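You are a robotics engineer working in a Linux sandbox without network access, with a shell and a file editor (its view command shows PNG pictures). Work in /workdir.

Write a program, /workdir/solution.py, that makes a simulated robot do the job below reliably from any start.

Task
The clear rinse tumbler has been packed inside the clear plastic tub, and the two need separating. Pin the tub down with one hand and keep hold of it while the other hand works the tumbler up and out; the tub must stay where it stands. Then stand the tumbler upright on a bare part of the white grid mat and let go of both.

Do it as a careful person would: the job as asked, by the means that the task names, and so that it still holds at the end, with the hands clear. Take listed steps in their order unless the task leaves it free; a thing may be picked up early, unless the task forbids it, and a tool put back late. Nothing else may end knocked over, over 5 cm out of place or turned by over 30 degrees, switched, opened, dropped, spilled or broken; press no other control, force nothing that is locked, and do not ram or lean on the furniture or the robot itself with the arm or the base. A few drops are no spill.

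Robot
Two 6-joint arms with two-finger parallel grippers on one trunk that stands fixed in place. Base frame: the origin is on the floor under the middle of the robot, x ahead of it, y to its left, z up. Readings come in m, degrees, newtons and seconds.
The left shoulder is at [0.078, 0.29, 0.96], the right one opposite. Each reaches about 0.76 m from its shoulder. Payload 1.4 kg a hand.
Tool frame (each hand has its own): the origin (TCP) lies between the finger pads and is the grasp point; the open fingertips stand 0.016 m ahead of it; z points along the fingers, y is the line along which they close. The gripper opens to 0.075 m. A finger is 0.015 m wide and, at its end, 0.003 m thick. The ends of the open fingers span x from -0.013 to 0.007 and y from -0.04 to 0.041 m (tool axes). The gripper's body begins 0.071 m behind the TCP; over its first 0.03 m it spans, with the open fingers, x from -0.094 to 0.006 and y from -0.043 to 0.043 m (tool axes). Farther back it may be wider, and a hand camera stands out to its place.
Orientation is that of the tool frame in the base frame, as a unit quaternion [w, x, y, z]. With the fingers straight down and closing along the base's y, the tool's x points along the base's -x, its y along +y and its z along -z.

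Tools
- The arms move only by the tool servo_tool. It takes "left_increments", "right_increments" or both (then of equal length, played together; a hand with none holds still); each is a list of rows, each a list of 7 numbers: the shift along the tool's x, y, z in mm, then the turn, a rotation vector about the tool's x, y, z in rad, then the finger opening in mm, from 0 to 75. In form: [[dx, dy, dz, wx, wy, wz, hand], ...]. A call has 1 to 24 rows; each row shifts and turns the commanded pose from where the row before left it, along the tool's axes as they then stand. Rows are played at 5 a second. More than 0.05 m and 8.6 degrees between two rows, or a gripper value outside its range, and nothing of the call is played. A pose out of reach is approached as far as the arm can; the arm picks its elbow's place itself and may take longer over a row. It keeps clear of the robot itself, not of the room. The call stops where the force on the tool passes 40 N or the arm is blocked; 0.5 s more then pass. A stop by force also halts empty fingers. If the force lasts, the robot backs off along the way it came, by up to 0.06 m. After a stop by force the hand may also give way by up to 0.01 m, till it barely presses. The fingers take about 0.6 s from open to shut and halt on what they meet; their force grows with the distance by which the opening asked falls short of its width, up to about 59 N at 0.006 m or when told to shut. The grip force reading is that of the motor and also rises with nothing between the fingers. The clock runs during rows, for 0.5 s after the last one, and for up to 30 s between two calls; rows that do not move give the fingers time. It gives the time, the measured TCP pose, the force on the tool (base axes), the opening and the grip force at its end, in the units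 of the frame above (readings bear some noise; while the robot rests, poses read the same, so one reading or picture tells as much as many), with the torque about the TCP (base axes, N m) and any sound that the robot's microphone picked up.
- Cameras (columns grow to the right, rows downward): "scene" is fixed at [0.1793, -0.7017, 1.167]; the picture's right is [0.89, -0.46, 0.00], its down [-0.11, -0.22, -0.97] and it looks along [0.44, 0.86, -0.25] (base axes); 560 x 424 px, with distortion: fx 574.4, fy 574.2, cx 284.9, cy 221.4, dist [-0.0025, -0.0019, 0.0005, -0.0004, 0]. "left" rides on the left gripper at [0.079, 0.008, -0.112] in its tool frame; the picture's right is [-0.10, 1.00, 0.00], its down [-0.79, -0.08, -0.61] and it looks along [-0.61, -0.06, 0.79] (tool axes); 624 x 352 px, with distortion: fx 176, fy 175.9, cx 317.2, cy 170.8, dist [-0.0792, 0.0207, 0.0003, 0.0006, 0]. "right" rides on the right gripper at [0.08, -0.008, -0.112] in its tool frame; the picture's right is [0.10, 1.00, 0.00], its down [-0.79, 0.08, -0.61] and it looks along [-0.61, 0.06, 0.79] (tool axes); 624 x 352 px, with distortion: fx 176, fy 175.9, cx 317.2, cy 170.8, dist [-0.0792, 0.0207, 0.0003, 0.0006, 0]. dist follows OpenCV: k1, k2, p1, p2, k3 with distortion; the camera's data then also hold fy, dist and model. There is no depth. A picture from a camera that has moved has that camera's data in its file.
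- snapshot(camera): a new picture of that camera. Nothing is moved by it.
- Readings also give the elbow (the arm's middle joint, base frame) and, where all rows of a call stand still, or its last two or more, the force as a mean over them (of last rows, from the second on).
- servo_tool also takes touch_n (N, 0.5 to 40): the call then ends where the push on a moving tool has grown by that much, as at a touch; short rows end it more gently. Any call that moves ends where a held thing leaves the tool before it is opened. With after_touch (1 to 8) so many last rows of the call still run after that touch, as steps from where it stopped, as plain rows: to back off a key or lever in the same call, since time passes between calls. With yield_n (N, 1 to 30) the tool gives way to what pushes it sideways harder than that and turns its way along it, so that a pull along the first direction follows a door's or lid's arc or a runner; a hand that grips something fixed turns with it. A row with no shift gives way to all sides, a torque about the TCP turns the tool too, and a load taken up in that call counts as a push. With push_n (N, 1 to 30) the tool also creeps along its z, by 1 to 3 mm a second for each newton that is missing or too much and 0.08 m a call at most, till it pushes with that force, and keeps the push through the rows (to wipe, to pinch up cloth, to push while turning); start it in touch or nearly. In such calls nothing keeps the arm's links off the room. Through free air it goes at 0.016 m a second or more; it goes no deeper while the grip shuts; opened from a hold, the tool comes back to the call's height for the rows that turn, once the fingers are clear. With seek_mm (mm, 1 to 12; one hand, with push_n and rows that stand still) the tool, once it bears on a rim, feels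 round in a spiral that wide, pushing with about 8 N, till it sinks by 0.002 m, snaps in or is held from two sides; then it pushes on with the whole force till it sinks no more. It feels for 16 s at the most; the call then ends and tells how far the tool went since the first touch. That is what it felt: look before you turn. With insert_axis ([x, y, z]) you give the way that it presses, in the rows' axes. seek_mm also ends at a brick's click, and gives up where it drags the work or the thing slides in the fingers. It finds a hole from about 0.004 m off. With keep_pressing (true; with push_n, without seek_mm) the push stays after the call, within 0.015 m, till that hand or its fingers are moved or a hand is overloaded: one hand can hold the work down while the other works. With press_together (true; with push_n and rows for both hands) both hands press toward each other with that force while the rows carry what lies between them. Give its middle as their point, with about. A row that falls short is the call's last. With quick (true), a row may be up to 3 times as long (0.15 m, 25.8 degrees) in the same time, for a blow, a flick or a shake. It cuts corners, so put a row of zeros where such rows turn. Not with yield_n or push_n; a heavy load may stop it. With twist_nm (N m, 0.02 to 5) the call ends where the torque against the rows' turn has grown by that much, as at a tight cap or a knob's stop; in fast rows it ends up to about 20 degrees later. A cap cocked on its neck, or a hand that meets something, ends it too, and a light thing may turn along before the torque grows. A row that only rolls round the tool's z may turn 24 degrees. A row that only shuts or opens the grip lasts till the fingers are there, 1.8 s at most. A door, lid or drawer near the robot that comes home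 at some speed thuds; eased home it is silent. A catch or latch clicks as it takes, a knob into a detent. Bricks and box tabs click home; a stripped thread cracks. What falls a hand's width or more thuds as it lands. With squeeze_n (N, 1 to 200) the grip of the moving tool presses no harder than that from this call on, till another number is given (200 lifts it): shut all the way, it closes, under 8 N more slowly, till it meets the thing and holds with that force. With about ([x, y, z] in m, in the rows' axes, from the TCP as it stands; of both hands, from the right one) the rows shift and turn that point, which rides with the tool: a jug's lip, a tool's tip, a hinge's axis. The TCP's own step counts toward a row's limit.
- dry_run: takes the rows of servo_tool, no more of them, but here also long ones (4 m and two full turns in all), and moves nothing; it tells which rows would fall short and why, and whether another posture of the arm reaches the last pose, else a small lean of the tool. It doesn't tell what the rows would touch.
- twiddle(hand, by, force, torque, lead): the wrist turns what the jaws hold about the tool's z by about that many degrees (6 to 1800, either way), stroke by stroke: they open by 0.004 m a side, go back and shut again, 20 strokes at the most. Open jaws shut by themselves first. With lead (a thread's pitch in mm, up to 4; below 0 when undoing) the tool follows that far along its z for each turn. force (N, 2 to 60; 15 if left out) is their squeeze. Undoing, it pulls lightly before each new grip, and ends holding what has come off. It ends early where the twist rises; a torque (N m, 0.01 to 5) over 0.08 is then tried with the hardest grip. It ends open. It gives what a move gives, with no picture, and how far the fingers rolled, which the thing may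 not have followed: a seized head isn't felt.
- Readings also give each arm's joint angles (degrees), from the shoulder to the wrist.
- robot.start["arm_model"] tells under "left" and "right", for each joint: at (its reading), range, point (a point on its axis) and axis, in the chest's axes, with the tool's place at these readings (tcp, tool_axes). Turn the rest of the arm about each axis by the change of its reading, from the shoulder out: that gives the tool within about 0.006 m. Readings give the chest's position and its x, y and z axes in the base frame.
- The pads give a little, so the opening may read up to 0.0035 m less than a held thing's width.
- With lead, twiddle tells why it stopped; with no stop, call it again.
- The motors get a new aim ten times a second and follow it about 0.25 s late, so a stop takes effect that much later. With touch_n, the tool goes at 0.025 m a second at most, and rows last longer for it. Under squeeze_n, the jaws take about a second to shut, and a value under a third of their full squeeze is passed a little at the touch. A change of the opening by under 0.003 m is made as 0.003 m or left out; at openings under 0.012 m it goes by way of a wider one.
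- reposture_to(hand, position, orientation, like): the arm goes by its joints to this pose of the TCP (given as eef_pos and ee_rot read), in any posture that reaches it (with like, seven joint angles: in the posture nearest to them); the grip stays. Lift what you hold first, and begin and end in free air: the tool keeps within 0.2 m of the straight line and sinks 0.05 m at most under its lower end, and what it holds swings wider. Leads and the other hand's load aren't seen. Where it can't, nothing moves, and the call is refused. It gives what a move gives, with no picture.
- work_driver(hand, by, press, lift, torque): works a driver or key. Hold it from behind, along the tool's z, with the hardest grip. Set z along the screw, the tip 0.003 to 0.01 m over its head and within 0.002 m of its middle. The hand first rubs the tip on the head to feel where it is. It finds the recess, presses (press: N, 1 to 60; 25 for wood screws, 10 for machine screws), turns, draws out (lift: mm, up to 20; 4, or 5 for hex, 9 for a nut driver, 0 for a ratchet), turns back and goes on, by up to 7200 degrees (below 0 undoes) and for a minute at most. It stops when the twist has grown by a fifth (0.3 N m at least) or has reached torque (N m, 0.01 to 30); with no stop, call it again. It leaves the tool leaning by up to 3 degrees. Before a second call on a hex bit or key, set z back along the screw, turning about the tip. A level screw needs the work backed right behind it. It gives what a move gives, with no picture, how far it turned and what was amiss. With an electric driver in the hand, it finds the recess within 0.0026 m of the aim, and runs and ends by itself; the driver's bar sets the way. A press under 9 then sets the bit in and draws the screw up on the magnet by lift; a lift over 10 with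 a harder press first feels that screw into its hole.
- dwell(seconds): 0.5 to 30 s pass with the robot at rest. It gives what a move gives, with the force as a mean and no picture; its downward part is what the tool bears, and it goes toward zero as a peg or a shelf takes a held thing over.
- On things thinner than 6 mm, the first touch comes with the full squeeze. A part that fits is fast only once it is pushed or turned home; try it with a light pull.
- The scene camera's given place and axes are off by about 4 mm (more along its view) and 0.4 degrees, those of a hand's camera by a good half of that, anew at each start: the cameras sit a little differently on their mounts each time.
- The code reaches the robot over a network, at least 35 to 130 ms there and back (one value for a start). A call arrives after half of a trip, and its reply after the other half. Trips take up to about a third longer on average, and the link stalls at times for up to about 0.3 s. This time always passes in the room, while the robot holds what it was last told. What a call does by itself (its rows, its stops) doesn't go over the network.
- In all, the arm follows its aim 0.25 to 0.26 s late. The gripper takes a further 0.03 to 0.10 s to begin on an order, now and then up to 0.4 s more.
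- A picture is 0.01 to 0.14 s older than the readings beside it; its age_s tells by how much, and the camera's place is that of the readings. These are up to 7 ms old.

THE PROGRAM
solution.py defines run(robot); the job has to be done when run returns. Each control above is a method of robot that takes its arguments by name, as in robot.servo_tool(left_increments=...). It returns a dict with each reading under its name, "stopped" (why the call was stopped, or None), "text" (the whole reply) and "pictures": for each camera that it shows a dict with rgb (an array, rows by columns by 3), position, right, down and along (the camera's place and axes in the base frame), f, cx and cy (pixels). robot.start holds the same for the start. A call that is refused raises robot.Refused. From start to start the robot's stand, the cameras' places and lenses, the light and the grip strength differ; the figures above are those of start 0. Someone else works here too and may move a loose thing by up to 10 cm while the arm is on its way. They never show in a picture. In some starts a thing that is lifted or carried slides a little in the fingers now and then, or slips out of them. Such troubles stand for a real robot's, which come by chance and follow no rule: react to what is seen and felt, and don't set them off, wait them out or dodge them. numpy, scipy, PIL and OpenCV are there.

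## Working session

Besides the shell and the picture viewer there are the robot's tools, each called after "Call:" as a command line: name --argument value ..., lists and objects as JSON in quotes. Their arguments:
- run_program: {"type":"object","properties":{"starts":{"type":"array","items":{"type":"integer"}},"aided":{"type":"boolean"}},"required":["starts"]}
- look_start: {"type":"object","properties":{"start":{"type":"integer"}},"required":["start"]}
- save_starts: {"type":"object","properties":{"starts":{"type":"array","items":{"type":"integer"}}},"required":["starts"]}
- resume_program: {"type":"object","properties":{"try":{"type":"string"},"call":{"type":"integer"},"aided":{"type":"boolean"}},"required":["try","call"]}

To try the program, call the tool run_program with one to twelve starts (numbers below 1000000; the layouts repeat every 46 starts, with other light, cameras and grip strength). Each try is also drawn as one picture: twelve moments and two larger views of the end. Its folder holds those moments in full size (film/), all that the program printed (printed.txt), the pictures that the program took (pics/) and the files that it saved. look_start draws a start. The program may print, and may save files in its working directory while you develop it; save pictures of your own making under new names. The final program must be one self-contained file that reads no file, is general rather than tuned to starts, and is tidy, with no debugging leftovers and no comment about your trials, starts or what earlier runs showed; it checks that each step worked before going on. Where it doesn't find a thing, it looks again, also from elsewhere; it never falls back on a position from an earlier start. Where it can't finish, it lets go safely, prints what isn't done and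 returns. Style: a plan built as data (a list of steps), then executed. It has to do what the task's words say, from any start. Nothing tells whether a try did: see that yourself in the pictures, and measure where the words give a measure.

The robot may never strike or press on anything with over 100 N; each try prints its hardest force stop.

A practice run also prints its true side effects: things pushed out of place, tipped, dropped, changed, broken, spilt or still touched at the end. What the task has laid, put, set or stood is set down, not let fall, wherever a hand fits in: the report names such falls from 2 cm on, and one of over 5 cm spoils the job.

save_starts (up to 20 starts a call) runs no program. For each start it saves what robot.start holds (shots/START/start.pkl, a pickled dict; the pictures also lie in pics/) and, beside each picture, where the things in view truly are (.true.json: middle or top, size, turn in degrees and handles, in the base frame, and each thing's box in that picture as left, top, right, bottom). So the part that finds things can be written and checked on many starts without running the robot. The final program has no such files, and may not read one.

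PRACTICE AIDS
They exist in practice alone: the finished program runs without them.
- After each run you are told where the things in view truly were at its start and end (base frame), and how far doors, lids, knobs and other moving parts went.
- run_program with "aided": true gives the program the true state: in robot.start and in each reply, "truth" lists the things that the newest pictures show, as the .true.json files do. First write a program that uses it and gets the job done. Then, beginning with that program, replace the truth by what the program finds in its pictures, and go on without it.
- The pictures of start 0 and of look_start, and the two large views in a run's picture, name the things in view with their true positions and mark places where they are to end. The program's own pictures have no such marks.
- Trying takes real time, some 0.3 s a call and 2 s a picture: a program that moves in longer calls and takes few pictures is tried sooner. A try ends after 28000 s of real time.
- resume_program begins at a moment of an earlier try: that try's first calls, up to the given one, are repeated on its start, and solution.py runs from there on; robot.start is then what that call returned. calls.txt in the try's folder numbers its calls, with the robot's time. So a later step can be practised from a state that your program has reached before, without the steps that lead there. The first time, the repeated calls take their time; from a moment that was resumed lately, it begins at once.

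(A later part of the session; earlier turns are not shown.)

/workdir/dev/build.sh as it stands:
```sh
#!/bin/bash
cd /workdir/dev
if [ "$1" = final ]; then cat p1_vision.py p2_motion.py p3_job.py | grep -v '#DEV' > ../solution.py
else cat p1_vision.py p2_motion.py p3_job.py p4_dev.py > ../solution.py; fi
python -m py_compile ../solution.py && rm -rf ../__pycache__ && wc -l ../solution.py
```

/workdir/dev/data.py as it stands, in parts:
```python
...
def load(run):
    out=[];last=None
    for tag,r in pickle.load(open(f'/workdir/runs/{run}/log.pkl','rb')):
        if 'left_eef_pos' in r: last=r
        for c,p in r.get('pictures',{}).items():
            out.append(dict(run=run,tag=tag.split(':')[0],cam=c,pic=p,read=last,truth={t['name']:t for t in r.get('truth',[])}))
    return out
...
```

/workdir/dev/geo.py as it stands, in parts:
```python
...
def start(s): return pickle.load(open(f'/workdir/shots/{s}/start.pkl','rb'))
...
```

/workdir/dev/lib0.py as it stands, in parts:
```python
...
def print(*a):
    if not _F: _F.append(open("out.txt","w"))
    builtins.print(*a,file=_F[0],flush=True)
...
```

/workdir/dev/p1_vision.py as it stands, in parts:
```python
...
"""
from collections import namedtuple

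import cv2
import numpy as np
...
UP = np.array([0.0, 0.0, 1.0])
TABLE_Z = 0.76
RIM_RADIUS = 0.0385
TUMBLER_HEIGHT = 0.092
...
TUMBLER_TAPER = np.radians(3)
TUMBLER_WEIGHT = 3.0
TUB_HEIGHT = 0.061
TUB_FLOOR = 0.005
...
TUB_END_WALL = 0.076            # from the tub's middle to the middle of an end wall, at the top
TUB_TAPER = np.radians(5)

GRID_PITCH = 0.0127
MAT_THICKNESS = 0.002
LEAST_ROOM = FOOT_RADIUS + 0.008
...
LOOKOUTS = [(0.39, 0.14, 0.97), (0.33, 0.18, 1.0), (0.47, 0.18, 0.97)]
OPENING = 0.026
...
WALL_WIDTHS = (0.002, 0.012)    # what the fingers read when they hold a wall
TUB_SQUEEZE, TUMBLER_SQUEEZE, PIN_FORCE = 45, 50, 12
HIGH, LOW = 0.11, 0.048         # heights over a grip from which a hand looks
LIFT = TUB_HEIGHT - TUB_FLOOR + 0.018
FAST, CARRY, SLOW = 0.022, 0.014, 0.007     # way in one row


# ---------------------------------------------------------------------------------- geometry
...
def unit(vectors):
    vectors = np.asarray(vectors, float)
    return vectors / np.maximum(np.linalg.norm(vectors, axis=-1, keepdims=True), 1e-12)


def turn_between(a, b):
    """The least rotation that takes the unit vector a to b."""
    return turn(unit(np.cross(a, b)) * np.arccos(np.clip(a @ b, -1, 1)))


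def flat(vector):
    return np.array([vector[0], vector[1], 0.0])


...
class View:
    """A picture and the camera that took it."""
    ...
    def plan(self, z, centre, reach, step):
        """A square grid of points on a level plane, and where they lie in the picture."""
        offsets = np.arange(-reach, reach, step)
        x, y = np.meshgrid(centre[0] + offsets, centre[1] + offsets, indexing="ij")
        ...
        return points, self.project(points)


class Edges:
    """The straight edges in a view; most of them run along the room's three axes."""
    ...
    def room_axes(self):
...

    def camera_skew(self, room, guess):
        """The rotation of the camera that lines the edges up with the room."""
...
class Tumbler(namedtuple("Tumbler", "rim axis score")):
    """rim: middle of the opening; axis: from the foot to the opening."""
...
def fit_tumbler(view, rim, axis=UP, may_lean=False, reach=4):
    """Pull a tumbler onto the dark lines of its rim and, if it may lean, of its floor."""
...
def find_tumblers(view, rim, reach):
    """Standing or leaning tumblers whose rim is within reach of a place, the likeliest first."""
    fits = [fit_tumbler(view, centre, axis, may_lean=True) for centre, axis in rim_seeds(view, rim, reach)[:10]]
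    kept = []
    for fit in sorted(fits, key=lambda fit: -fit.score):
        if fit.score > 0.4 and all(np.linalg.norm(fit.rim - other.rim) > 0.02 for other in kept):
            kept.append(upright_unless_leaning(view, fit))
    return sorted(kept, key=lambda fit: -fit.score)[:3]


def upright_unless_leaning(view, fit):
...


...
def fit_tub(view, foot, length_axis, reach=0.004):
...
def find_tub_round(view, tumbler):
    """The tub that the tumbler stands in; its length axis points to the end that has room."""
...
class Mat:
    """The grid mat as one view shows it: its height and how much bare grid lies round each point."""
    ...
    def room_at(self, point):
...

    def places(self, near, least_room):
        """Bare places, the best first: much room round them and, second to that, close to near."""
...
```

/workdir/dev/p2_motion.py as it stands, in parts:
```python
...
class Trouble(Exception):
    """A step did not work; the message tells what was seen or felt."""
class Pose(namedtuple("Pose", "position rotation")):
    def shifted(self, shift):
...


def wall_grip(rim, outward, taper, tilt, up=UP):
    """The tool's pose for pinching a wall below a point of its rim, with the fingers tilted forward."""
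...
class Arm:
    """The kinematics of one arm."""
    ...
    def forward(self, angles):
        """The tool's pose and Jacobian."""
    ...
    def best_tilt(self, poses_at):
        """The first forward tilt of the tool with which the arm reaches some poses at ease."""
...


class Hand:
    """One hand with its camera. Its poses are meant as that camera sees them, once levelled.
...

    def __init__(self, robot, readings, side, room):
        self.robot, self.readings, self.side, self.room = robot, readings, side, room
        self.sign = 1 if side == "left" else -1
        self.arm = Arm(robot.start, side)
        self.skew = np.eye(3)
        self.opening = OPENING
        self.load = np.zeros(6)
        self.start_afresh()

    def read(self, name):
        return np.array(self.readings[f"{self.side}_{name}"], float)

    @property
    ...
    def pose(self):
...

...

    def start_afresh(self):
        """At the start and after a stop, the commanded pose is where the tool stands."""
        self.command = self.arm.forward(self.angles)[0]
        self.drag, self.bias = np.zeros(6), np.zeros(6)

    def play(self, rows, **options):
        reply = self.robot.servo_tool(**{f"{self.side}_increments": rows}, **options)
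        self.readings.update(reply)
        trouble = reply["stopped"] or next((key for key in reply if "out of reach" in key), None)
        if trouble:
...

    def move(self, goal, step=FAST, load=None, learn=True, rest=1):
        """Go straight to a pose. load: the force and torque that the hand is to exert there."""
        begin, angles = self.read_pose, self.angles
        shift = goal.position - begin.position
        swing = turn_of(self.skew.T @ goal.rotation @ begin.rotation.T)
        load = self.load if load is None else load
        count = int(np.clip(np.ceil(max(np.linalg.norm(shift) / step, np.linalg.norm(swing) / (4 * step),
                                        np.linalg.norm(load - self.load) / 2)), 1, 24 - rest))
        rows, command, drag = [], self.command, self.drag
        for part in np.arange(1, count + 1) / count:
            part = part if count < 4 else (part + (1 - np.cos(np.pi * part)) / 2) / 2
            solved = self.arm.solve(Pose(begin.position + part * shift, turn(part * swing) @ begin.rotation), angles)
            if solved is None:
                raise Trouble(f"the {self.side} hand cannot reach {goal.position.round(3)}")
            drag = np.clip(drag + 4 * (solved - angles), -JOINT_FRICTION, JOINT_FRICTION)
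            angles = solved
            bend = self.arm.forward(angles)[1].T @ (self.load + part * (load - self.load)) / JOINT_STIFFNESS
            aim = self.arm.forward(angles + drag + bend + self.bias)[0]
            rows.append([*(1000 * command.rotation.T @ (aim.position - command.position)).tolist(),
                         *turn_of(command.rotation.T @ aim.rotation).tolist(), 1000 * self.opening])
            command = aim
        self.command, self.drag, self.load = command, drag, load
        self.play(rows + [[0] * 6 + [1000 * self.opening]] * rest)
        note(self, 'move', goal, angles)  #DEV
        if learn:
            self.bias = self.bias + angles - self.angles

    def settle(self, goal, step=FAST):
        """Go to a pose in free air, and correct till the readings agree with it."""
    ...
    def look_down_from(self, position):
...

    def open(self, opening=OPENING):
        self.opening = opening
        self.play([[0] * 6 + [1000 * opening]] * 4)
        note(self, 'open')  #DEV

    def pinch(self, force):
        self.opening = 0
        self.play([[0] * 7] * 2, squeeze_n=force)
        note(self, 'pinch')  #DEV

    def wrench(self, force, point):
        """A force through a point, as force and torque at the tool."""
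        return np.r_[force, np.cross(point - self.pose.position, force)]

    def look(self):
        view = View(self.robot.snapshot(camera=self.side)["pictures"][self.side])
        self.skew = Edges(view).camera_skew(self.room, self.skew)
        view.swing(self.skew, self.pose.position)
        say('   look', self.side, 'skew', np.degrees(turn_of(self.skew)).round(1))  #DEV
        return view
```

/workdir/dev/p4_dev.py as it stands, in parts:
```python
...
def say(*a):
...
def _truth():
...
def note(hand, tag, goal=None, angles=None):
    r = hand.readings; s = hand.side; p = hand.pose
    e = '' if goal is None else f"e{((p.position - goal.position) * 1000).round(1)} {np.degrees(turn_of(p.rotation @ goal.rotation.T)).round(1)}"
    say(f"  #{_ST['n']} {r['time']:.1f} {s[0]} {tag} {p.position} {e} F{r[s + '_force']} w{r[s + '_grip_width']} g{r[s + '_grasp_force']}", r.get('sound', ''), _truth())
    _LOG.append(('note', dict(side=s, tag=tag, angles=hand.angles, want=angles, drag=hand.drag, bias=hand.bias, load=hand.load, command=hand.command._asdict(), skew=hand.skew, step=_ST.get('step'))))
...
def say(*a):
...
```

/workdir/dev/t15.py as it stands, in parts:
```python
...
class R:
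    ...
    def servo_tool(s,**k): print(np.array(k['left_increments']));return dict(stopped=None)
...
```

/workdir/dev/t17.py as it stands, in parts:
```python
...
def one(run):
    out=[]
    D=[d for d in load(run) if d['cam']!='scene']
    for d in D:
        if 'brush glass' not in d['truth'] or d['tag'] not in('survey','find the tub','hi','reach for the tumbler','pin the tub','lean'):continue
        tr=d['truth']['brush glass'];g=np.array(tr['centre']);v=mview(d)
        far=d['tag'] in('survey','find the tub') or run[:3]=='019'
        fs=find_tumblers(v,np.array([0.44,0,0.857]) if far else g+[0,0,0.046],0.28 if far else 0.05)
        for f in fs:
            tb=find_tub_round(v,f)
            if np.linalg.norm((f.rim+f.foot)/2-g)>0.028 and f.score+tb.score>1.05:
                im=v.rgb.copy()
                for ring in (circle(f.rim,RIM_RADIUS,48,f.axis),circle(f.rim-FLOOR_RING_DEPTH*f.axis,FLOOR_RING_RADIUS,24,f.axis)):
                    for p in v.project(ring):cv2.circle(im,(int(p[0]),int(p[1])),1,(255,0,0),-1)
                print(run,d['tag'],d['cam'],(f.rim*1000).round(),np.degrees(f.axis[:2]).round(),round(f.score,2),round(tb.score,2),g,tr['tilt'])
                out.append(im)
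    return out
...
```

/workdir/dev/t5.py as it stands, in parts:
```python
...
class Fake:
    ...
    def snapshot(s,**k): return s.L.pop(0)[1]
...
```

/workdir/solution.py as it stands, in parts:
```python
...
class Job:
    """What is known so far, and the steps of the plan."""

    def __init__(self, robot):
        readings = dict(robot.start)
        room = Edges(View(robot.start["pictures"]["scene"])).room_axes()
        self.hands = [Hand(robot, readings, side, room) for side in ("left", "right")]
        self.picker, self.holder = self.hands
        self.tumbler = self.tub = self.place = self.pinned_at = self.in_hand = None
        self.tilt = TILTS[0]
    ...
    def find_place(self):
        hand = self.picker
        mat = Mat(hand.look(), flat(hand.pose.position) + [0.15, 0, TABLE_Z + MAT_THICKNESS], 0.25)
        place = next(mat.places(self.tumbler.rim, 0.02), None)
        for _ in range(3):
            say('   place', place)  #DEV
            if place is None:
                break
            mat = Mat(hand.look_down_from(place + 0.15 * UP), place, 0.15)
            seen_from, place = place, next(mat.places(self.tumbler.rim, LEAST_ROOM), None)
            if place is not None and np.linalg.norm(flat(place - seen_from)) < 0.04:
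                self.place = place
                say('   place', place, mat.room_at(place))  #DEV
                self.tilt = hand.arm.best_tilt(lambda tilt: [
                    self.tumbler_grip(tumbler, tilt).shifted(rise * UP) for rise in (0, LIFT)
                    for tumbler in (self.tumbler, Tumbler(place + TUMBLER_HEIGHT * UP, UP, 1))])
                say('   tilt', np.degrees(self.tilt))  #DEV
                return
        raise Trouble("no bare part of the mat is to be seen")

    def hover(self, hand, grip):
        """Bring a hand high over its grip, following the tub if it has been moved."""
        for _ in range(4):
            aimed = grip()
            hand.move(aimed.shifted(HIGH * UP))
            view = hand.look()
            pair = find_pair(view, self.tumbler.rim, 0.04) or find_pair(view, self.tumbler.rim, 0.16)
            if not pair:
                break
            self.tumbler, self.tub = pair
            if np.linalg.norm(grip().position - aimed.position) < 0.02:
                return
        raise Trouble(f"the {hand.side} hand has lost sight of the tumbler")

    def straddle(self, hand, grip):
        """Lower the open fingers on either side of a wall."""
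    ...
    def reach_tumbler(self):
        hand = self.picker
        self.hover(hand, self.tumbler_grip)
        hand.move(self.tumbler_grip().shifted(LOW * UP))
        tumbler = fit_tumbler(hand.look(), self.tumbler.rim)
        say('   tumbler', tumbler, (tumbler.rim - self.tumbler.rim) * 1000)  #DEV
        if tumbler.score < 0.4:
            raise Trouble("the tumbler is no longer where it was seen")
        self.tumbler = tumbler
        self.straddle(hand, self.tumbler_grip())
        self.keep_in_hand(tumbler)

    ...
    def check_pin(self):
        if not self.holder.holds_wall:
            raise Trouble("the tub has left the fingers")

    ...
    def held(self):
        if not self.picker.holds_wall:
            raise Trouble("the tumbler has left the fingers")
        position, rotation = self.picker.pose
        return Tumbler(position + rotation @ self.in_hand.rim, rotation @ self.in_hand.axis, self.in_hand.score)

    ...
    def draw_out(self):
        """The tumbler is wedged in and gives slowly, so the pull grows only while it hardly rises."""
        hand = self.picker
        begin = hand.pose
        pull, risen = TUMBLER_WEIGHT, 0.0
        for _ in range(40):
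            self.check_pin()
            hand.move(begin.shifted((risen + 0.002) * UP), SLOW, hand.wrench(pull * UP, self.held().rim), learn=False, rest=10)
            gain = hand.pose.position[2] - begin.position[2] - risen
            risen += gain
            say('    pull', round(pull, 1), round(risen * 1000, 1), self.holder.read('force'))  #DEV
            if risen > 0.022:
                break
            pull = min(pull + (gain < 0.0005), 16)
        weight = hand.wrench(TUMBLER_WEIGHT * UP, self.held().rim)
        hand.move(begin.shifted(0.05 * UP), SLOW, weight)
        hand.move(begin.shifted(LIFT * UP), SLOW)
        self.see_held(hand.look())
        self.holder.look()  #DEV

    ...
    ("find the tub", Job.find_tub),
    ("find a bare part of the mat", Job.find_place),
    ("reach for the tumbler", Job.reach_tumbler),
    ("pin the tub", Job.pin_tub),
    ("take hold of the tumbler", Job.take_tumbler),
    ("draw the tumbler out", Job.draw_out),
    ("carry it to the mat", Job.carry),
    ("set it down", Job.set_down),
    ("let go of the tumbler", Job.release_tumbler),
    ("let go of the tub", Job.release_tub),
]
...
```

```bash
cd /workdir; python - <<'E'
p='dev/p1_vision.py';s=open(p).read()
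s=s.replace('''from collections import namedtuple
''','''from collections import namedtuple
from contextlib import suppress
''')
s=s.replace("if fit.score > 0.4 and all(","if fit.score > SURE_SCORE and all(")
s=s.replace('''GRID_PITCH = 0.0127''','''SURE_SCORE, FAIR_SCORE, FAINT_SCORE = 0.55, 0.4, 0.25     # how much of an outline has to show

GRID_PITCH = 0.0127''')
s=s.replace('''TUB_SQUEEZE, TUMBLER_SQUEEZE, PIN_FORCE = 45, 50, 12
''','''TUB_SQUEEZE, TUMBLER_SQUEEZE = 45, 50
PIN_FORCE, MOST_PULL, TOUCH_FORCE = 12, 20, 4.5
''')
s=s.replace('''FAST, CARRY, SLOW = 0.022, 0.014, 0.007     # way in one row
''','''FAST, CARRY, SLOW = 0.022, 0.014, 0.007     # way in one row
MOST_SETBACKS = 6
''')
open(p,'w').write(s)

p='dev/p2_motion.py';s=open(p).read()
s=s.replace('''    def __init__(self, robot, readings, side, room):
        self.robot, self.readings, self.side, self.room = robot, readings, side, room
        self.sign = 1 if side == "left" else -1
        self.arm = Arm(robot.start, side)
        self.skew = np.eye(3)
        self.opening = OPENING
        self.load = np.zeros(6)
        self.start_afresh()

    def read(self, name):
        return np.array(self.readings[f"{self.side}_{name}"], float)
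''','''    def __init__(self, body, side):
        self.body, self.side = body, side
        self.sign = 1 if side == "left" else -1
        self.arm = Arm(body.readings, side)
        self.skew = np.eye(3)
        self.opening = OPENING
        self.start_afresh()

    def read(self, name):
        return np.array(self.body.readings[f"{self.side}_{name}"], float)
''')
a=s.index('    def start_afresh(self):');b=s.index('    def move(self, goal')
s=s[:a]+'''    def start_afresh(self):
        """At the start and after a stop, the commanded pose is where the tool stands."""
        self.command = self.arm.forward(self.angles)[0]
        self.drag, self.bias, self.load = np.zeros((3, 6))

    def play(self, rows, **options):
        self.body.servo(**{f"{self.side}_increments": rows}, **options)

'''+s[b:]
s=s.replace('''        self.command, self.drag, self.load = command, drag, load
        self.play(rows + [[0] * 6 + [1000 * self.opening]] * rest)
''','''        self.play(rows + [[0] * 6 + [1000 * self.opening]] * rest)
        self.command, self.drag, self.load = command, drag, load
''')
s=s.replace('''    def open(self, opening=OPENING):
        self.opening = opening
        self.play([[0] * 6 + [1000 * opening]] * 4)
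        note(self, 'open')  #DEV

    def pinch(self, force):
        self.opening = 0
        self.play([[0] * 7] * 2, squeeze_n=force)
        note(self, 'pinch')  #DEV

    def wrench(self, force, point):
        """A force through a point, as force and torque at the tool."""
        return np.r_[force, np.cross(point - self.pose.position, force)]
''','''    def straddle(self, grip):
        """Lower the open fingers on either side of a wall."""
        self.move(grip.shifted(0.012 * UP), SLOW, learn=False)
        if self.pose.position[2] - grip.position[2] > 0.02:
            raise Trouble(f"the {self.side} hand met something above the wall")
        self.settle(grip, SLOW)

    def pinch(self, force):
        self.opening = 0
        self.play([[0] * 7] * 2, squeeze_n=force)
        note(self, 'pinch')  #DEV
        if not self.holds_wall:
            raise Trouble(f"the {self.side} fingers closed to {self.width:.4f} m, which is no wall")

    def wrench(self, force, point):
        """A force through a point, as force and torque at the tool."""
        return np.r_[force, np.cross(point - self.pose.position, force)]

    def exert(self, load):
        """Stay where the tool stands and push with a load."""
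        self.move(self.pose, load=load, learn=False)

    def let_go(self):
        """Stop pushing, open the fingers and draw back till they are above all that stands here."""
        if self.load.any():
            self.exert(np.zeros(6))
        self.opening = OPENING
        self.play([[0] * 6 + [1000 * OPENING]] * 4)
        note(self, 'open')  #DEV
        if self.pose.position[2] < TABLE_Z + TUMBLER_HEIGHT + 0.05:
            self.move(self.pose.shifted(0.04 * UP), SLOW)
            self.move(self.pose.shifted(-0.07 * self.pose.rotation[:, 2]))
''')
s=s.replace('''        view = View(self.robot.snapshot(camera=self.side)["pictures"][self.side])
        self.skew = Edges(view).camera_skew(self.room, self.skew)
''','''        view = View(self.body.robot.snapshot(camera=self.side)["pictures"][self.side])
        self.skew = Edges(view).camera_skew(self.body.room, self.skew)
''')
s+='''

class Body:
    """The robot with its two hands and its latest readings."""

    def __init__(self, robot):
        self.robot, self.readings = robot, dict(robot.start)
        self.room = Edges(View(robot.start["pictures"]["scene"])).room_axes()
        self.hands = [Hand(self, side) for side in ("left", "right")]

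    def servo(self, **arguments):
        try:
            reply = self.robot.servo_tool(**arguments)
        except self.robot.Refused as refusal:
            raise Trouble(f"a move was refused: {refusal}") from refusal
        self.readings.update(reply)
        stop = reply["stopped"] or next((key for key in reply if "out of reach" in key), None)
        if stop:
            for hand in self.hands:
                hand.start_afresh()
            raise Trouble(f"a move was stopped: {stop}")
'''
open(p,'w').write(s)

p='dev/p4_dev.py';s=open(p).read()
s=s.replace("r = hand.readings;","r = hand.body.readings;")
open(p,'w').write(s)
E
cat > dev/p3_job.py <<'E'


# ---------------------------------------------------------------------------------- the job

class Job:
    """What is known so far, and the steps of the plan."""

    def __init__(self, robot):
        self.hands = Body(robot).hands
        self.picker, self.holder = self.hands
        self.tumbler = self.tub = self.place = None
        self.in_hand = None         # the tumbler in the picker's tool frame
        self.carry_z = None         # height of its foot that clears the tub
        self.freed = False          # it has been out of the tub
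        self.lifted = False         # it hangs in the picker's fingers

    # Seeing

    def in_tub(self, tumbler):
        return np.linalg.norm(flat(tumbler.foot - self.tub.foot)) < 0.06

    def sight(self, view, near, reach):
        """Take the tumbler from a view, and the tub round it unless that is held. True if seen."""
        rim = flat(near) + (TABLE_Z + TUB_FLOOR + TUMBLER_HEIGHT) * UP
        for tumbler in find_tumblers(view, rim, reach):
            known = self.holder.holds_wall or (self.freed and not self.in_tub(tumbler))
            tub = self.tub if known else find_tub_round(view, tumbler)
            say('   sight', tumbler.rim, np.degrees(tumbler.axis[:2]).round(1), round(tumbler.score, 2), tub.foot, tub.length_axis[:2].round(3), round(tub.score, 2))  #DEV
            if known or tub.score > FAIR_SCORE and tub.score + tumbler.score > 2 * SURE_SCORE:
                self.tumbler, self.tub = tumbler, tub
                return True
        return False

    def sight_again(self, hand):
        view = hand.look()
        return any(self.sight(view, self.tumbler.rim, reach) for reach in (0.04, 0.18))

    def keep_in_hand(self, tumbler):
        position, rotation = self.picker.pose
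        self.in_hand = Tumbler((tumbler.rim - position) @ rotation, tumbler.axis @ rotation, tumbler.score)

    def held(self):
        if not self.picker.holds_wall:
            raise Trouble("the tumbler has left the fingers")
        position, rotation = self.picker.pose
        return Tumbler(position + rotation @ self.in_hand.rim, rotation @ self.in_hand.axis, self.in_hand.score)

    def look_at_held(self):
        """Measure anew how the tumbler sits in the fingers, as it may have slid. Gives the view."""
        view = self.picker.look()
        known = self.held()
        fits = [fit_tumbler(view, known.rim - slide * known.axis, known.axis, may_lean=True)
                for slide in (0, 0.005, 0.01)]
        best = max(fits, key=lambda fit: fit.score)
        say('   held', best.rim.round(4), 'd', ((best.rim - known.rim) * 1000).round(1), 'lean', np.degrees(best.axis[:2]).round(1), 'was', np.degrees(known.axis[:2]).round(1), round(best.score, 2))  #DEV
        if best.score > FAINT_SCORE:
            self.keep_in_hand(best)
        self.tumbler = self.held()
        return view

    # Poses

    def tub_grip(self):
        rim = self.tub.foot + TUB_END_WALL * self.tub.length_axis + TUB_HEIGHT * UP

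        def poses_at(tilt):
            return [wall_grip(rim + rise * UP, self.tub.length_axis, TUB_TAPER, tilt) for rise in (0, HIGH)]

        return poses_at(self.holder.arm.best_tilt(poses_at))[0]

    def tumbler_grip(self, tumbler, tilt):
        """On the side away from the holder; the tool follows a lean, but not far toward that hand."""
        rim, axis, _ = tumbler
        toward_holder = self.tub.length_axis
        wall = rim - (RIM_RADIUS - 0.001) * turn_between(UP, axis) @ toward_holder
        up = unit(axis - max(axis @ toward_holder - 0.1, 0) * toward_holder)
        return wall_grip(wall, -turn_between(UP, up) @ toward_holder, TUMBLER_TAPER, tilt, up)

    def beside_place(self):
        """From here the carried tumbler does not hide its place from the picker's camera."""
        return self.place + 0.09 * self.tub.length_axis + [-0.05, 0, 0]

    def picker_tilt(self):
        stations = [self.tumbler] + [Tumbler(foot + TUMBLER_HEIGHT * UP, UP, 1)
                                     for foot in (self.beside_place(), self.place)]
        return self.picker.arm.best_tilt(lambda tilt: [self.tumbler_grip(tumbler, tilt).shifted(rise * UP)
                                                       for tumbler in stations for rise in (0, LIFT)])

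    def holding_at(self, point, z):
        """The picker's pose that holds the tumbler upright over a point, with its foot at height z."""
        rotation = turn_between(self.held().axis, UP) @ self.picker.pose.rotation
        return Pose(flat(point) + z * UP - rotation @ self.in_hand.foot, rotation)

    # Parts of steps

    def hover(self, hand, grip):
        """Bring a hand high over its grip, following the things if they have been moved."""
        for _ in range(4):
            aimed = grip()
            hand.move(aimed.shifted(HIGH * UP))
            if not self.sight_again(hand):
                break
            if np.linalg.norm(grip().position - aimed.position) < 0.02:
                return
        raise Trouble(f"the {hand.side} hand has lost sight of the tumbler")

    def press_tub(self, force):
        self.holder.exert(self.holder.wrench(-force * UP, self.tub.foot))

    def work_loose(self):
        """The tumbler is wedged in and gives slowly, so the pull grows only while it hardly rises."""
        hand = self.picker
        begin, pinned_at = hand.pose, self.holder.pose.position
        pull, risen = TUMBLER_WEIGHT + 1, 0.0
        for _ in range(50):
            hand.move(begin.shifted((risen + 0.002) * UP), SLOW, hand.wrench(pull * UP, self.held().rim),
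                      learn=False, rest=10)
            if not self.holder.holds_wall or np.linalg.norm(self.holder.pose.position - pinned_at) > 0.012:
                raise Trouble("the tub does not stay down")
            gain = hand.pose.position[2] - begin.position[2] - risen
            risen += gain
            say('    pull', round(pull, 1), round(risen * 1000, 1), self.holder.read('force'), ((self.holder.pose.position - pinned_at) * 1000).round(1))  #DEV
            if risen > 0.022:
                return
            if gain < 0.0005 and pull < MOST_PULL:
                pull += 1
                if pull + 2 > PIN_FORCE:
                    self.press_tub(pull + 2)
        raise Trouble("the tumbler does not come loose")

    def touch_down(self, point, z):
        """Lower the tumbler till what lies at about height z takes its weight."""
        hand = self.picker
        hand.move(self.holding_at(point, z + 0.012), SLOW, rest=3)
        goal, hanging = self.holding_at(point, z), hand.read("force")[2]
        for depth in np.arange(0.008, 0.04, 0.005):
            hand.move(goal.shifted(-depth * UP), SLOW / 2, learn=False, rest=3)
            self.tumbler = self.held()
            say('    down', round(depth * 1000), round(hand.read("force")[2] - hanging, 1), round((hand.pose.position[2] - goal.position[2]) * 1000, 1), _truth()[:26])  #DEV
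            if hand.read("force")[2] - hanging > TOUCH_FORCE:
                hand.exert(np.zeros(6))
                self.lifted = False
                return
        raise Trouble("nothing was felt under the tumbler")

    # Steps

    def find_tumbler(self):
        if self.tumbler and self.sight_again(self.picker):
            return
        for x, y, z in LOOKOUTS:
            for hand in self.hands:
                if not hand.holds_wall and self.sight(hand.look_down_from([x, hand.sign * y, z]), [x + 0.05, 0], 0.28):
                    return
        raise Trouble("no standing tumbler is to be seen")

    def find_place(self):
        if self.place is not None:
            return
        self.picker, self.holder = self.hands[::1 if self.tub.length_axis[1] < 0 else -1]
        hand = self.picker
        for x, y, z in LOOKOUTS:
            view = hand.look_down_from([x, hand.sign * y, z])
            mat = Mat(view, np.array([x + 0.15, hand.sign * y, TABLE_Z + MAT_THICKNESS]), 0.25)
            place = next(mat.places(self.tumbler.rim, LEAST_ROOM / 2), None)
            for _ in range(3):
                say('   place', place)  #DEV
                if place is None:
                    break
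                mat = Mat(hand.look_down_from(place + 0.15 * UP), place, 0.15)
                seen_from, place = place, next(mat.places(self.tumbler.rim, LEAST_ROOM), None)
                if place is not None and np.linalg.norm(flat(place - seen_from)) < 0.04:
                    self.place = place
                    say('   chosen', place, round(mat.room_at(place), 4))  #DEV
                    return
        raise Trouble("no bare part of the mat is to be seen")

    def reach_tumbler(self):
        hand = self.picker
        self.hover(hand, lambda: self.tumbler_grip(self.tumbler, self.picker_tilt()))
        tilt = self.picker_tilt()
        say('   tilt', np.degrees(tilt).round())  #DEV
        hand.move(self.tumbler_grip(self.tumbler, tilt).shifted(LOW * UP))
        view = hand.look()
        tumbler = upright_unless_leaning(view, fit_tumbler(view, self.tumbler.rim, self.tumbler.axis, may_lean=True))
        say('   low', tumbler.rim, np.degrees(tumbler.axis[:2]).round(1), round(tumbler.score, 2), ((tumbler.rim - self.tumbler.rim) * 1000).round(1))  #DEV
        if tumbler.score < SURE_SCORE:
            raise Trouble("the tumbler is no longer where it was seen")
        self.tumbler = tumbler
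        hand.straddle(self.tumbler_grip(tumbler, tilt))
        self.keep_in_hand(tumbler)
        self.carry_z = tumbler.lowest + LIFT

    def pin_tub(self):
        hand, straddled = self.holder, self.tumbler
        if not self.in_tub(straddled):
            return
        if not hand.holds_wall:
            self.hover(hand, self.tub_grip)
            say('   views differ', ((self.tumbler.rim - straddled.rim) * 1000).round(1))  #DEV
            if np.linalg.norm(flat(self.tumbler.rim - straddled.rim)) > 0.03:
                raise Trouble("the tub has been moved")
            hand.settle(self.tub_grip().shifted(LOW * UP))
            hand.straddle(self.tub_grip())
            hand.pinch(TUB_SQUEEZE)
        self.press_tub(PIN_FORCE)
        if not hand.holds_wall:
            raise Trouble("the tub has left the fingers")

    def take_tumbler(self):
        self.picker.pinch(TUMBLER_SQUEEZE)
        self.look_at_held()

    def draw_out(self):
        hand = self.picker
        begin = hand.pose
        if self.in_tub(self.tumbler):
            self.work_loose()
        self.lifted = True
        hand.move(begin.shifted(0.05 * UP), SLOW, hand.wrench(TUMBLER_WEIGHT * UP, self.held().rim))
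        hand.move(begin.shifted(LIFT * UP), SLOW)
        self.look_at_held()
        self.freed = True

    def carry(self):
        hand = self.picker
        hand.move(self.holding_at(self.held().foot, self.carry_z), SLOW, hand.wrench(TUMBLER_WEIGHT * UP, self.held().rim))
        for _ in range(3):
            hand.move(self.holding_at(self.beside_place(), self.carry_z), CARRY)
            mat = Mat(self.look_at_held(), self.place, 0.15)
            say('   room', round(mat.room_at(self.place), 4), round(mat.z, 4), next(mat.places(self.place, 0.01), None))  #DEV
            if mat.room_at(self.place) > LEAST_ROOM:
                hand.move(self.holding_at(self.place, self.carry_z), CARRY)
                return
            self.place = next(mat.places(self.place, LEAST_ROOM / 2), self.place)
        raise Trouble("the place on the mat is no longer bare")

    def set_down(self):
        self.picker.move(self.holding_at(self.place, self.place[2] + 0.03), CARRY)
        mat = Mat(self.look_at_held(), self.place, 0.1)
        say('   mat z', round(mat.z, 4), round(self.place[2], 4))  #DEV
        self.touch_down(self.place, mat.z if abs(mat.z - self.place[2]) < 0.012 else self.place[2])

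    def release_tumbler(self):
        self.picker.let_go()
        self.find_tumbler()
        offset = self.tumbler.foot - self.place
        say('   stands', (offset * 1000).round(1), np.degrees(self.tumbler.lean).round(1))  #DEV
        if self.tumbler.lean > np.radians(8) or np.linalg.norm(offset) > 0.025:
            raise Trouble("the tumbler does not stand upright at its place")

    def release_tub(self):
        self.holder.let_go()
        tub = fit_tub(self.holder.look(), self.tub.foot, self.tub.length_axis, 0.008)
        say('   tub', ((tub.foot - self.tub.foot) * 1000).round(1), round(tub.score, 2))  #DEV

    # Setbacks

    def recover(self):
        """Bring the hands into a known state, and tell the step to go on with."""
        if self.lifted and self.picker.holds_wall:
            return Job.carry
        self.lifted = False
        with suppress(Trouble):
            self.picker.let_go()
        if not self.holder.holds_wall:
            with suppress(Trouble):
                self.holder.let_go()
        return Job.find_tumbler

    def give_up(self):
        if self.lifted and self.picker.holds_wall:
            with suppress(Trouble):
                self.picker.move(self.holding_at(self.place, self.carry_z), CARRY)
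            with suppress(Trouble):
                self.touch_down(self.held().foot, self.place[2])
        for hand in (self.picker, self.holder):
            with suppress(Trouble):
                hand.let_go()


PLAN = [
    ("find the tumbler", Job.find_tumbler),
    ("find a bare part of the mat", Job.find_place),
    ("reach for the tumbler", Job.reach_tumbler),
    ("pin the tub", Job.pin_tub),
    ("take hold of the tumbler", Job.take_tumbler),
    ("draw the tumbler out", Job.draw_out),
    ("carry it to the mat", Job.carry),
    ("set it down", Job.set_down),
    ("let go of the tumbler", Job.release_tumbler),
    ("let go of the tub", Job.release_tub),
]


def run(robot):
    job = Job(robot)
    names, steps = zip(*PLAN)
    index = setbacks = 0
    while index < len(PLAN):
        say('STEP', names[index])  #DEV
        try:
            steps[index](job)
            index += 1
        except Trouble as trouble:
            say('TROUBLE', names[index], trouble)  #DEV
            print(f"Could not {names[index]}: {trouble}.")
            setbacks += 1
            if setbacks > MOST_SETBACKS:
                job.give_up()
                print("Not done:", ", ".join(names[index:]) + ".")
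                return
            index = steps.index(job.recover())
    print("The tumbler stands on the mat and the tub is where it stood.")
E
dev/build.sh; cat > dev/summ.py <<'E'
import sys,glob,re,pickle,numpy as np
def sq(l): return re.sub(r'\s+',' ',l).replace('[ ','[').replace(' ]',']').strip()
for d in sorted(sum([glob.glob(f'/workdir/runs/{a}_*') for a in sys.argv[1:]],[])):
    T=[sq(l) for l in open(d+'/out.txt').read().splitlines()]
    g=lambda k:[l[len(k):].strip() for l in T if l.startswith(k)]
    P=[l.split()[:2] for l in g('pull')]
    tm=[l.split()[1] for l in T if l.startswith('#')]
    print('==',d.split('/')[-1],'t',tm[-1:],'tilt',g('tilt'),'pull',len(P),P[-2:],'chosen',[l.split()[-1] for l in g('chosen')],'room',[l.split()[0] for l in g('room')],'matz',g('mat z'))
    print('   held',[l.split()[-1] for l in g('held')],'down',[' '.join(l.split()[:3]) for l in g('down')],'stands',g('stands'),'tub',g('tub'),'differ',g('views differ'))
    for l in T:
        if 'ODD' in l or 'Error' in l or 'TROUBLE' in l: print('  ',l[:220])
E
```

```text
1048 ../solution.py
```

Call:
run_program --starts '[116,117,118,119,120,121]' --aided true

```text
start 116: the program ran to its end; ended at 117 s after 72 calls; force stops 0; side effects: none; picture: runs/020_start116/film.png
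truly, at the start (base frame, m): box for scraps middle [0.445, -0.03, 0.79], turned 90.0 degrees; brush glass middle [0.445, -0.005, 0.811], turned 90.0 degrees; grid mat middle [0.654, 0.05, 0.761], turned 90.0 degrees; lid middle [0.37, -0.27, 0.773], turned 90.0 degrees
truly, at the end (base frame, m): box for scraps middle [0.45, -0.028, 0.79], turned 91.0 degrees; brush glass middle [0.581, 0.172, 0.808], turned 95.0 degrees; grid mat middle [0.654, 0.05, 0.761], turned 90.0 degrees; lid of the pale pink ink cube middle [0.603, 0.26, 0.778], turned 102.0 degrees; pale pink ink cube middle [0.603, 0.26, 0.772], turned 102.0 degrees; lid middle [0.37, -0.27, 0.773], turned 90.0 degrees; sealed pack of lily dies middle [0.613, 0.297, 0.762], turned 86.0 degrees; oblong acrylic block middle [0.688, 0.152, 0.767], turned 83.0 degrees; solid lily stamp middle [0.655, 0.328, 0.763], turned 22.0 degrees; lily shading stamp middle [0.721, 0.32, 0.775], turned -66.0 degrees; square acrylic block middle [0.721, 0.32, 0.768], turned 114.0 degrees; lid of the blush ink cube middle [0.646, -0.206, 0.776], turned 60.0 degrees; long border stamp middle [0.762, 0.206, 0.765], turned 62.0 degrees; blush ink cube middle [0.646, -0.206, 0.77], turned 60.0 degrees; bud cluster stamp middle [0.782, 0.193, 0.764], turned 62.0 degrees; short border stamp middle [0.78, 0.162, 0.764], turned 152.0 degrees
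truly, parts that move: lid of the clear case of red inks turns from 0 (shut) to 150 (open) degrees: -0 at the start, -0 to -0 on the way, -0 at the end
Could not carry it to the mat: a move was stopped: stopped in row 7 (left hand): the held thing left the tool; the commanded pose is now the measured one.
The tumbler stands on the mat and the tub is where it stood.

start 117: the program ran to its end; ended at 118 s after 75 calls; force stops 0; side effects: none; picture: runs/020_start117/film.png
truly, at the start (base frame, m): box for scraps middle [0.395, -0.03, 0.79], turned 90.0 degrees; brush glass middle [0.395, -0.005, 0.811], turned 90.0 degrees; grid mat middle [0.604, 0.05, 0.761], turned 90.0 degrees; lid middle [0.32, -0.27, 0.773], turned 90.0 degrees; lid of the pale pink ink cube middle [0.553, 0.26, 0.778], turned 102.0 degrees; pale pink ink cube middle [0.553, 0.26, 0.772], turned 102.0 degrees; lid of the blush ink cube middle [0.596, -0.206, 0.776], turned 60.0 degrees; blush ink cube middle [0.596, -0.206, 0.77], turned 60.0 degrees; sealed pack of lily dies middle [0.563, 0.297, 0.762], turned 86.0 degrees; bar magnet middle [0.442, -0.461, 0.769], turned 90.0 degrees; lid of the clear case of red inks middle [0.639, -0.231, 0.781], turned to -0.0 degrees (shut 0.0, open 150.0); oblong acrylic block middle [0.638, 0.152, 0.767], turned 83.0 degrees; clear case of red inks middle [0.631, -0.226, 0.766], turned 60.0 degrees; solid lily stamp middle [0.604, 0.328, 0.763], turned 22.0 degrees; lid of the vermilion ink cube middle [0.656, -0.241, 0.776], turned 150.0 degrees; vermilion ink cube middle [0.656, -0.241, 0.77], turned 150.0 degrees
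truly, at the end (base frame, m): box for scraps middle [0.398, -0.029, 0.79], turned 92.0 degrees; brush glass middle [0.501, 0.187, 0.808], turned 91.0 degrees; grid mat middle [0.604, 0.05, 0.761], turned 90.0 degrees; lid of the pale pink ink cube middle [0.553, 0.26, 0.778], turned 102.0 degrees; pale pink ink cube middle [0.553, 0.26, 0.772], turned 102.0 degrees; lid middle [0.32, -0.27, 0.773], turned 90.0 degrees; sealed pack of lily dies middle [0.563, 0.297, 0.762], turned 86.0 degrees; solid lily stamp middle [0.605, 0.328, 0.763], turned 22.0 degrees; oblong acrylic block middle [0.638, 0.152, 0.767], turned 83.0 degrees; lid of the blush ink cube middle [0.596, -0.206, 0.776], turned 60.0 degrees; lily shading stamp middle [0.671, 0.32, 0.775], turned -66.0 degrees; square acrylic block middle [0.671, 0.32, 0.768], turned 114.0 degrees; blush ink cube middle [0.596, -0.206, 0.77], turned 60.0 degrees; long border stamp middle [0.712, 0.206, 0.765], turned 62.0 degrees; bud cluster stamp middle [0.732, 0.193, 0.764], turned 62.0 degrees; short border stamp middle [0.73, 0.162, 0.764], turned 152.0 degrees
truly, parts that move: lid of the clear case of red inks turns from 0 (shut) to 150 (open) degrees: -0 at the start, -0 to -0 on the way, -0 at the end
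Could not pin the tub: a move was stopped: right hand out of reach, approached as far as the arm can.
The tumbler stands on the mat and the tub is where it stood.

start 118: the program ran to its end; ended at 98 s after 55 calls; force stops 0; side effects: none; picture: runs/020_start118/film.png
truly, at the start (base frame, m): box for scraps middle [0.445, 0.02, 0.79], turned 90.0 degrees; brush glass middle [0.445, 0.045, 0.811], turned 90.0 degrees; grid mat middle [0.654, 0.1, 0.761], turned 90.0 degrees; lid middle [0.37, -0.22, 0.773], turned 90.0 degrees; lid of the pale pink ink cube middle [0.603, 0.31, 0.778], turned 102.0 degrees; pale pink ink cube middle [0.603, 0.31, 0.772], turned 102.0 degrees
truly, at the end (base frame, m): box for scraps middle [0.45, 0.022, 0.79], turned 92.0 degrees; brush glass middle [0.576, 0.227, 0.808], turned 89.0 degrees; grid mat middle [0.654, 0.1, 0.761], turned 90.0 degrees; lid of the pale pink ink cube middle [0.603, 0.31, 0.778], turned 102.0 degrees; pale pink ink cube middle [0.603, 0.31, 0.772], turned 102.0 degrees; lid middle [0.37, -0.22, 0.773], turned 90.0 degrees; sealed pack of lily dies middle [0.613, 0.347, 0.762], turned 86.0 degrees; oblong acrylic block middle [0.688, 0.202, 0.767], turned 83.0 degrees; solid lily stamp middle [0.654, 0.378, 0.763], turned 22.0 degrees; lily shading stamp middle [0.721, 0.37, 0.775], turned -66.0 degrees; square acrylic block middle [0.721, 0.37, 0.768], turned 114.0 degrees; lid of the blush ink cube middle [0.646, -0.156, 0.776], turned 60.0 degrees; blush ink cube middle [0.646, -0.156, 0.77], turned 60.0 degrees; long border stamp middle [0.762, 0.256, 0.765], turned 62.0 degrees; bud cluster stamp middle [0.782, 0.243, 0.764], turned 62.0 degrees; short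 border stamp middle [0.78, 0.212, 0.764], turned 152.0 degrees
truly, parts that move: lid of the clear case of red inks turns from 0 (shut) to 150 (open) degrees: -0 at the start, -0 to -0 on the way, -0 at the end
The tumbler stands on the mat and the tub is where it stood.

start 119: the program ran to its end; ended at 41 s after 35 calls; force stops 0; side effects: none; picture: runs/020_start119/film.png
truly, at the start (base frame, m): box for scraps middle [0.445, -0.08, 0.79], turned 90.0 degrees; brush glass middle [0.445, -0.055, 0.811], turned 90.0 degrees; grid mat middle [0.654, -0.001, 0.761], turned 90.0 degrees; lid middle [0.37, -0.32, 0.773], turned 90.0 degrees; lid of the blush ink cube middle [0.646, -0.257, 0.776], turned 60.0 degrees; lid of the pale pink ink cube middle [0.603, 0.21, 0.778], turned 102.0 degrees; blush ink cube middle [0.646, -0.257, 0.77], turned 60.0 degrees; pale pink ink cube middle [0.603, 0.21, 0.772], turned 102.0 degrees
truly, at the end (base frame, m): box for scraps middle [0.445, -0.08, 0.79], turned 90.0 degrees; brush glass middle [0.445, -0.055, 0.811], turned 90.0 degrees; grid mat middle [0.654, -0.001, 0.761], turned 90.0 degrees; lid middle [0.37, -0.32, 0.773], turned 90.0 degrees; sheet of card with two stamped lilies middle [0.686, -0.055, 0.762], its own corners [[0.824, -0.165, 0.762], [0.827, 0.051, 0.762], [0.548, 0.055, 0.762], [0.544, -0.16, 0.762]], 100% lying open; lid of the pale pink ink cube middle [0.603, 0.21, 0.778], turned 102.0 degrees; oblong acrylic block middle [0.688, 0.102, 0.767], turned 82.0 degrees; pale pink ink cube middle [0.603, 0.21, 0.772], turned 102.0 degrees; sealed pack of lily dies middle [0.613, 0.246, 0.762], turned 86.0 degrees; lid of the blush ink cube middle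 [0.646, -0.257, 0.776], turned 60.0 degrees; blush ink cube middle [0.646, -0.257, 0.77], turned 60.0 degrees; solid lily stamp middle [0.655, 0.278, 0.763], turned 22.0 degrees; short border stamp middle [0.78, 0.112, 0.764], turned 152.0 degrees; long border stamp middle [0.762, 0.156, 0.765], turned 62.0 degrees; lid of the clear case of red inks middle [0.689, -0.281, 0.781], turned to -0.0 degrees (shut 0.0, open 150.0); clear case of red inks middle [0.681, -0.276, 0.766], turned 60.0 degrees
truly, parts that move: lid of the clear case of red inks turns from 0 (shut) to 150 (open) degrees: -0 at the start, -0 to -0 on the way, -0 at the end
Could not reach for the tumbler: a move was stopped: left hand out of reach, approached as far as the arm can.
Could not reach for the tumbler: a move was stopped: left hand out of reach, approached as far as the arm can.
Could not reach for the tumbler: a move was stopped: left hand out of reach, approached as far as the arm can.
Could not reach for the tumbler: a move was stopped: left hand out of reach, approached as far as the arm can.
Could not reach for the tumbler: a move was stopped: left hand out of reach, approached as far as the arm can.
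Could not reach for the tumbler: a move was stopped: left hand out of reach, approached as far as the arm can.
Could not reach for the tumbler: a move was stopped: left hand out of reach, approached as far as the arm can.
Not done: reach for the tumbler, pin the tub, take hold of the tumbler, draw the tumbler out, carry it to the mat, set it down, let go of the tumbler, let go of the tub.

start 120: the program ran to its end; ended at 94 s after 55 calls; force stops 0; side effects: none; picture: runs/020_start120/film.png
truly, at the start (base frame, m): box for scraps middle [0.445, -0.03, 0.79], turned 90.0 degrees; brush glass middle [0.445, -0.005, 0.811], turned 90.0 degrees; grid mat middle [0.654, 0.049, 0.761], turned 90.0 degrees; lid middle [0.37, -0.27, 0.773], turned 90.0 degrees; lid of the pale pink ink cube middle [0.603, 0.26, 0.778], turned 102.0 degrees; pale pink ink cube middle [0.603, 0.26, 0.772], turned 102.0 degrees; lid of the blush ink cube middle [0.646, -0.207, 0.776], turned 60.0 degrees; blush ink cube middle [0.646, -0.207, 0.77], turned 60.0 degrees; sealed pack of lily dies middle [0.613, 0.296, 0.762], turned 86.0 degrees
truly, at the end (base frame, m): box for scraps middle [0.449, -0.032, 0.79], turned 91.0 degrees; brush glass middle [0.58, 0.17, 0.808], turned 91.0 degrees; grid mat middle [0.654, 0.049, 0.761], turned 90.0 degrees; lid of the pale pink ink cube middle [0.603, 0.26, 0.778], turned 102.0 degrees; pale pink ink cube middle [0.603, 0.26, 0.772], turned 102.0 degrees; sealed pack of lily dies middle [0.613, 0.296, 0.762], turned 86.0 degrees; lid middle [0.37, -0.27, 0.773], turned 90.0 degrees; oblong acrylic block middle [0.688, 0.152, 0.767], turned 82.0 degrees; solid lily stamp middle [0.655, 0.328, 0.763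], turned 22.0 degrees; lily shading stamp middle [0.722, 0.32, 0.775], turned -66.0 degrees; square acrylic block middle [0.721, 0.32, 0.768], turned 114.0 degrees; long border stamp middle [0.762, 0.206, 0.765], turned 62.0 degrees; lid of the blush ink cube middle [0.646, -0.207, 0.776], turned 60.0 degrees; blush ink cube middle [0.646, -0.207, 0.77], turned 60.0 degrees; bud cluster stamp middle [0.782, 0.193, 0.764], turned 62.0 degrees; short border stamp middle [0.78, 0.162, 0.764], turned 152.0 degrees
truly, parts that move: lid of the clear case of red inks turns from 0 (shut) to 150 (open) degrees: -0 at the start, -0 to -0 on the way, -0 at the end
The tumbler stands on the mat and the tub is where it stood.

start 121: the program ran to its end; ended at 94 s after 55 calls; force stops 0; side effects: none; picture: runs/020_start121/film.png
truly, at the start (base frame, m): box for scraps middle [0.445, 0.02, 0.79], turned 90.0 degrees; brush glass middle [0.445, 0.045, 0.811], turned 90.0 degrees; grid mat middle [0.654, 0.099, 0.761], turned 90.0 degrees; lid middle [0.37, -0.22, 0.773], turned 90.0 degrees
truly, at the end (base frame, m): box for scraps middle [0.448, 0.021, 0.79], turned 92.0 degrees; brush glass middle [0.576, 0.227, 0.808], turned 91.0 degrees; grid mat middle [0.654, 0.099, 0.761], turned 90.0 degrees; lid of the pale pink ink cube middle [0.603, 0.31, 0.778], turned 102.0 degrees; pale pink ink cube middle [0.603, 0.31, 0.772], turned 102.0 degrees; lid middle [0.37, -0.22, 0.773], turned 90.0 degrees; sealed pack of lily dies middle [0.613, 0.346, 0.762], turned 86.0 degrees; oblong acrylic block middle [0.688, 0.202, 0.767], turned 82.0 degrees; solid lily stamp middle [0.655, 0.378, 0.763], turned 22.0 degrees; lily shading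 stamp middle [0.721, 0.37, 0.775], turned -66.0 degrees; square acrylic block middle [0.721, 0.37, 0.768], turned 114.0 degrees; lid of the blush ink cube middle [0.646, -0.157, 0.776], turned 60.0 degrees; long border stamp middle [0.762, 0.256, 0.765], turned 62.0 degrees; blush ink cube middle [0.646, -0.157, 0.77], turned 60.0 degrees; bud cluster stamp middle [0.782, 0.243, 0.764], turned 62.0 degrees; short border stamp middle [0.78, 0.212, 0.764], turned 152.0 degrees
truly, parts that move: lid of the clear case of red inks turns from 0 (shut) to 150 (open) degrees: -0 at the start, -0 to -0 on the way, -0 at the end
The tumbler stands on the mat and the tub is where it stood.
```

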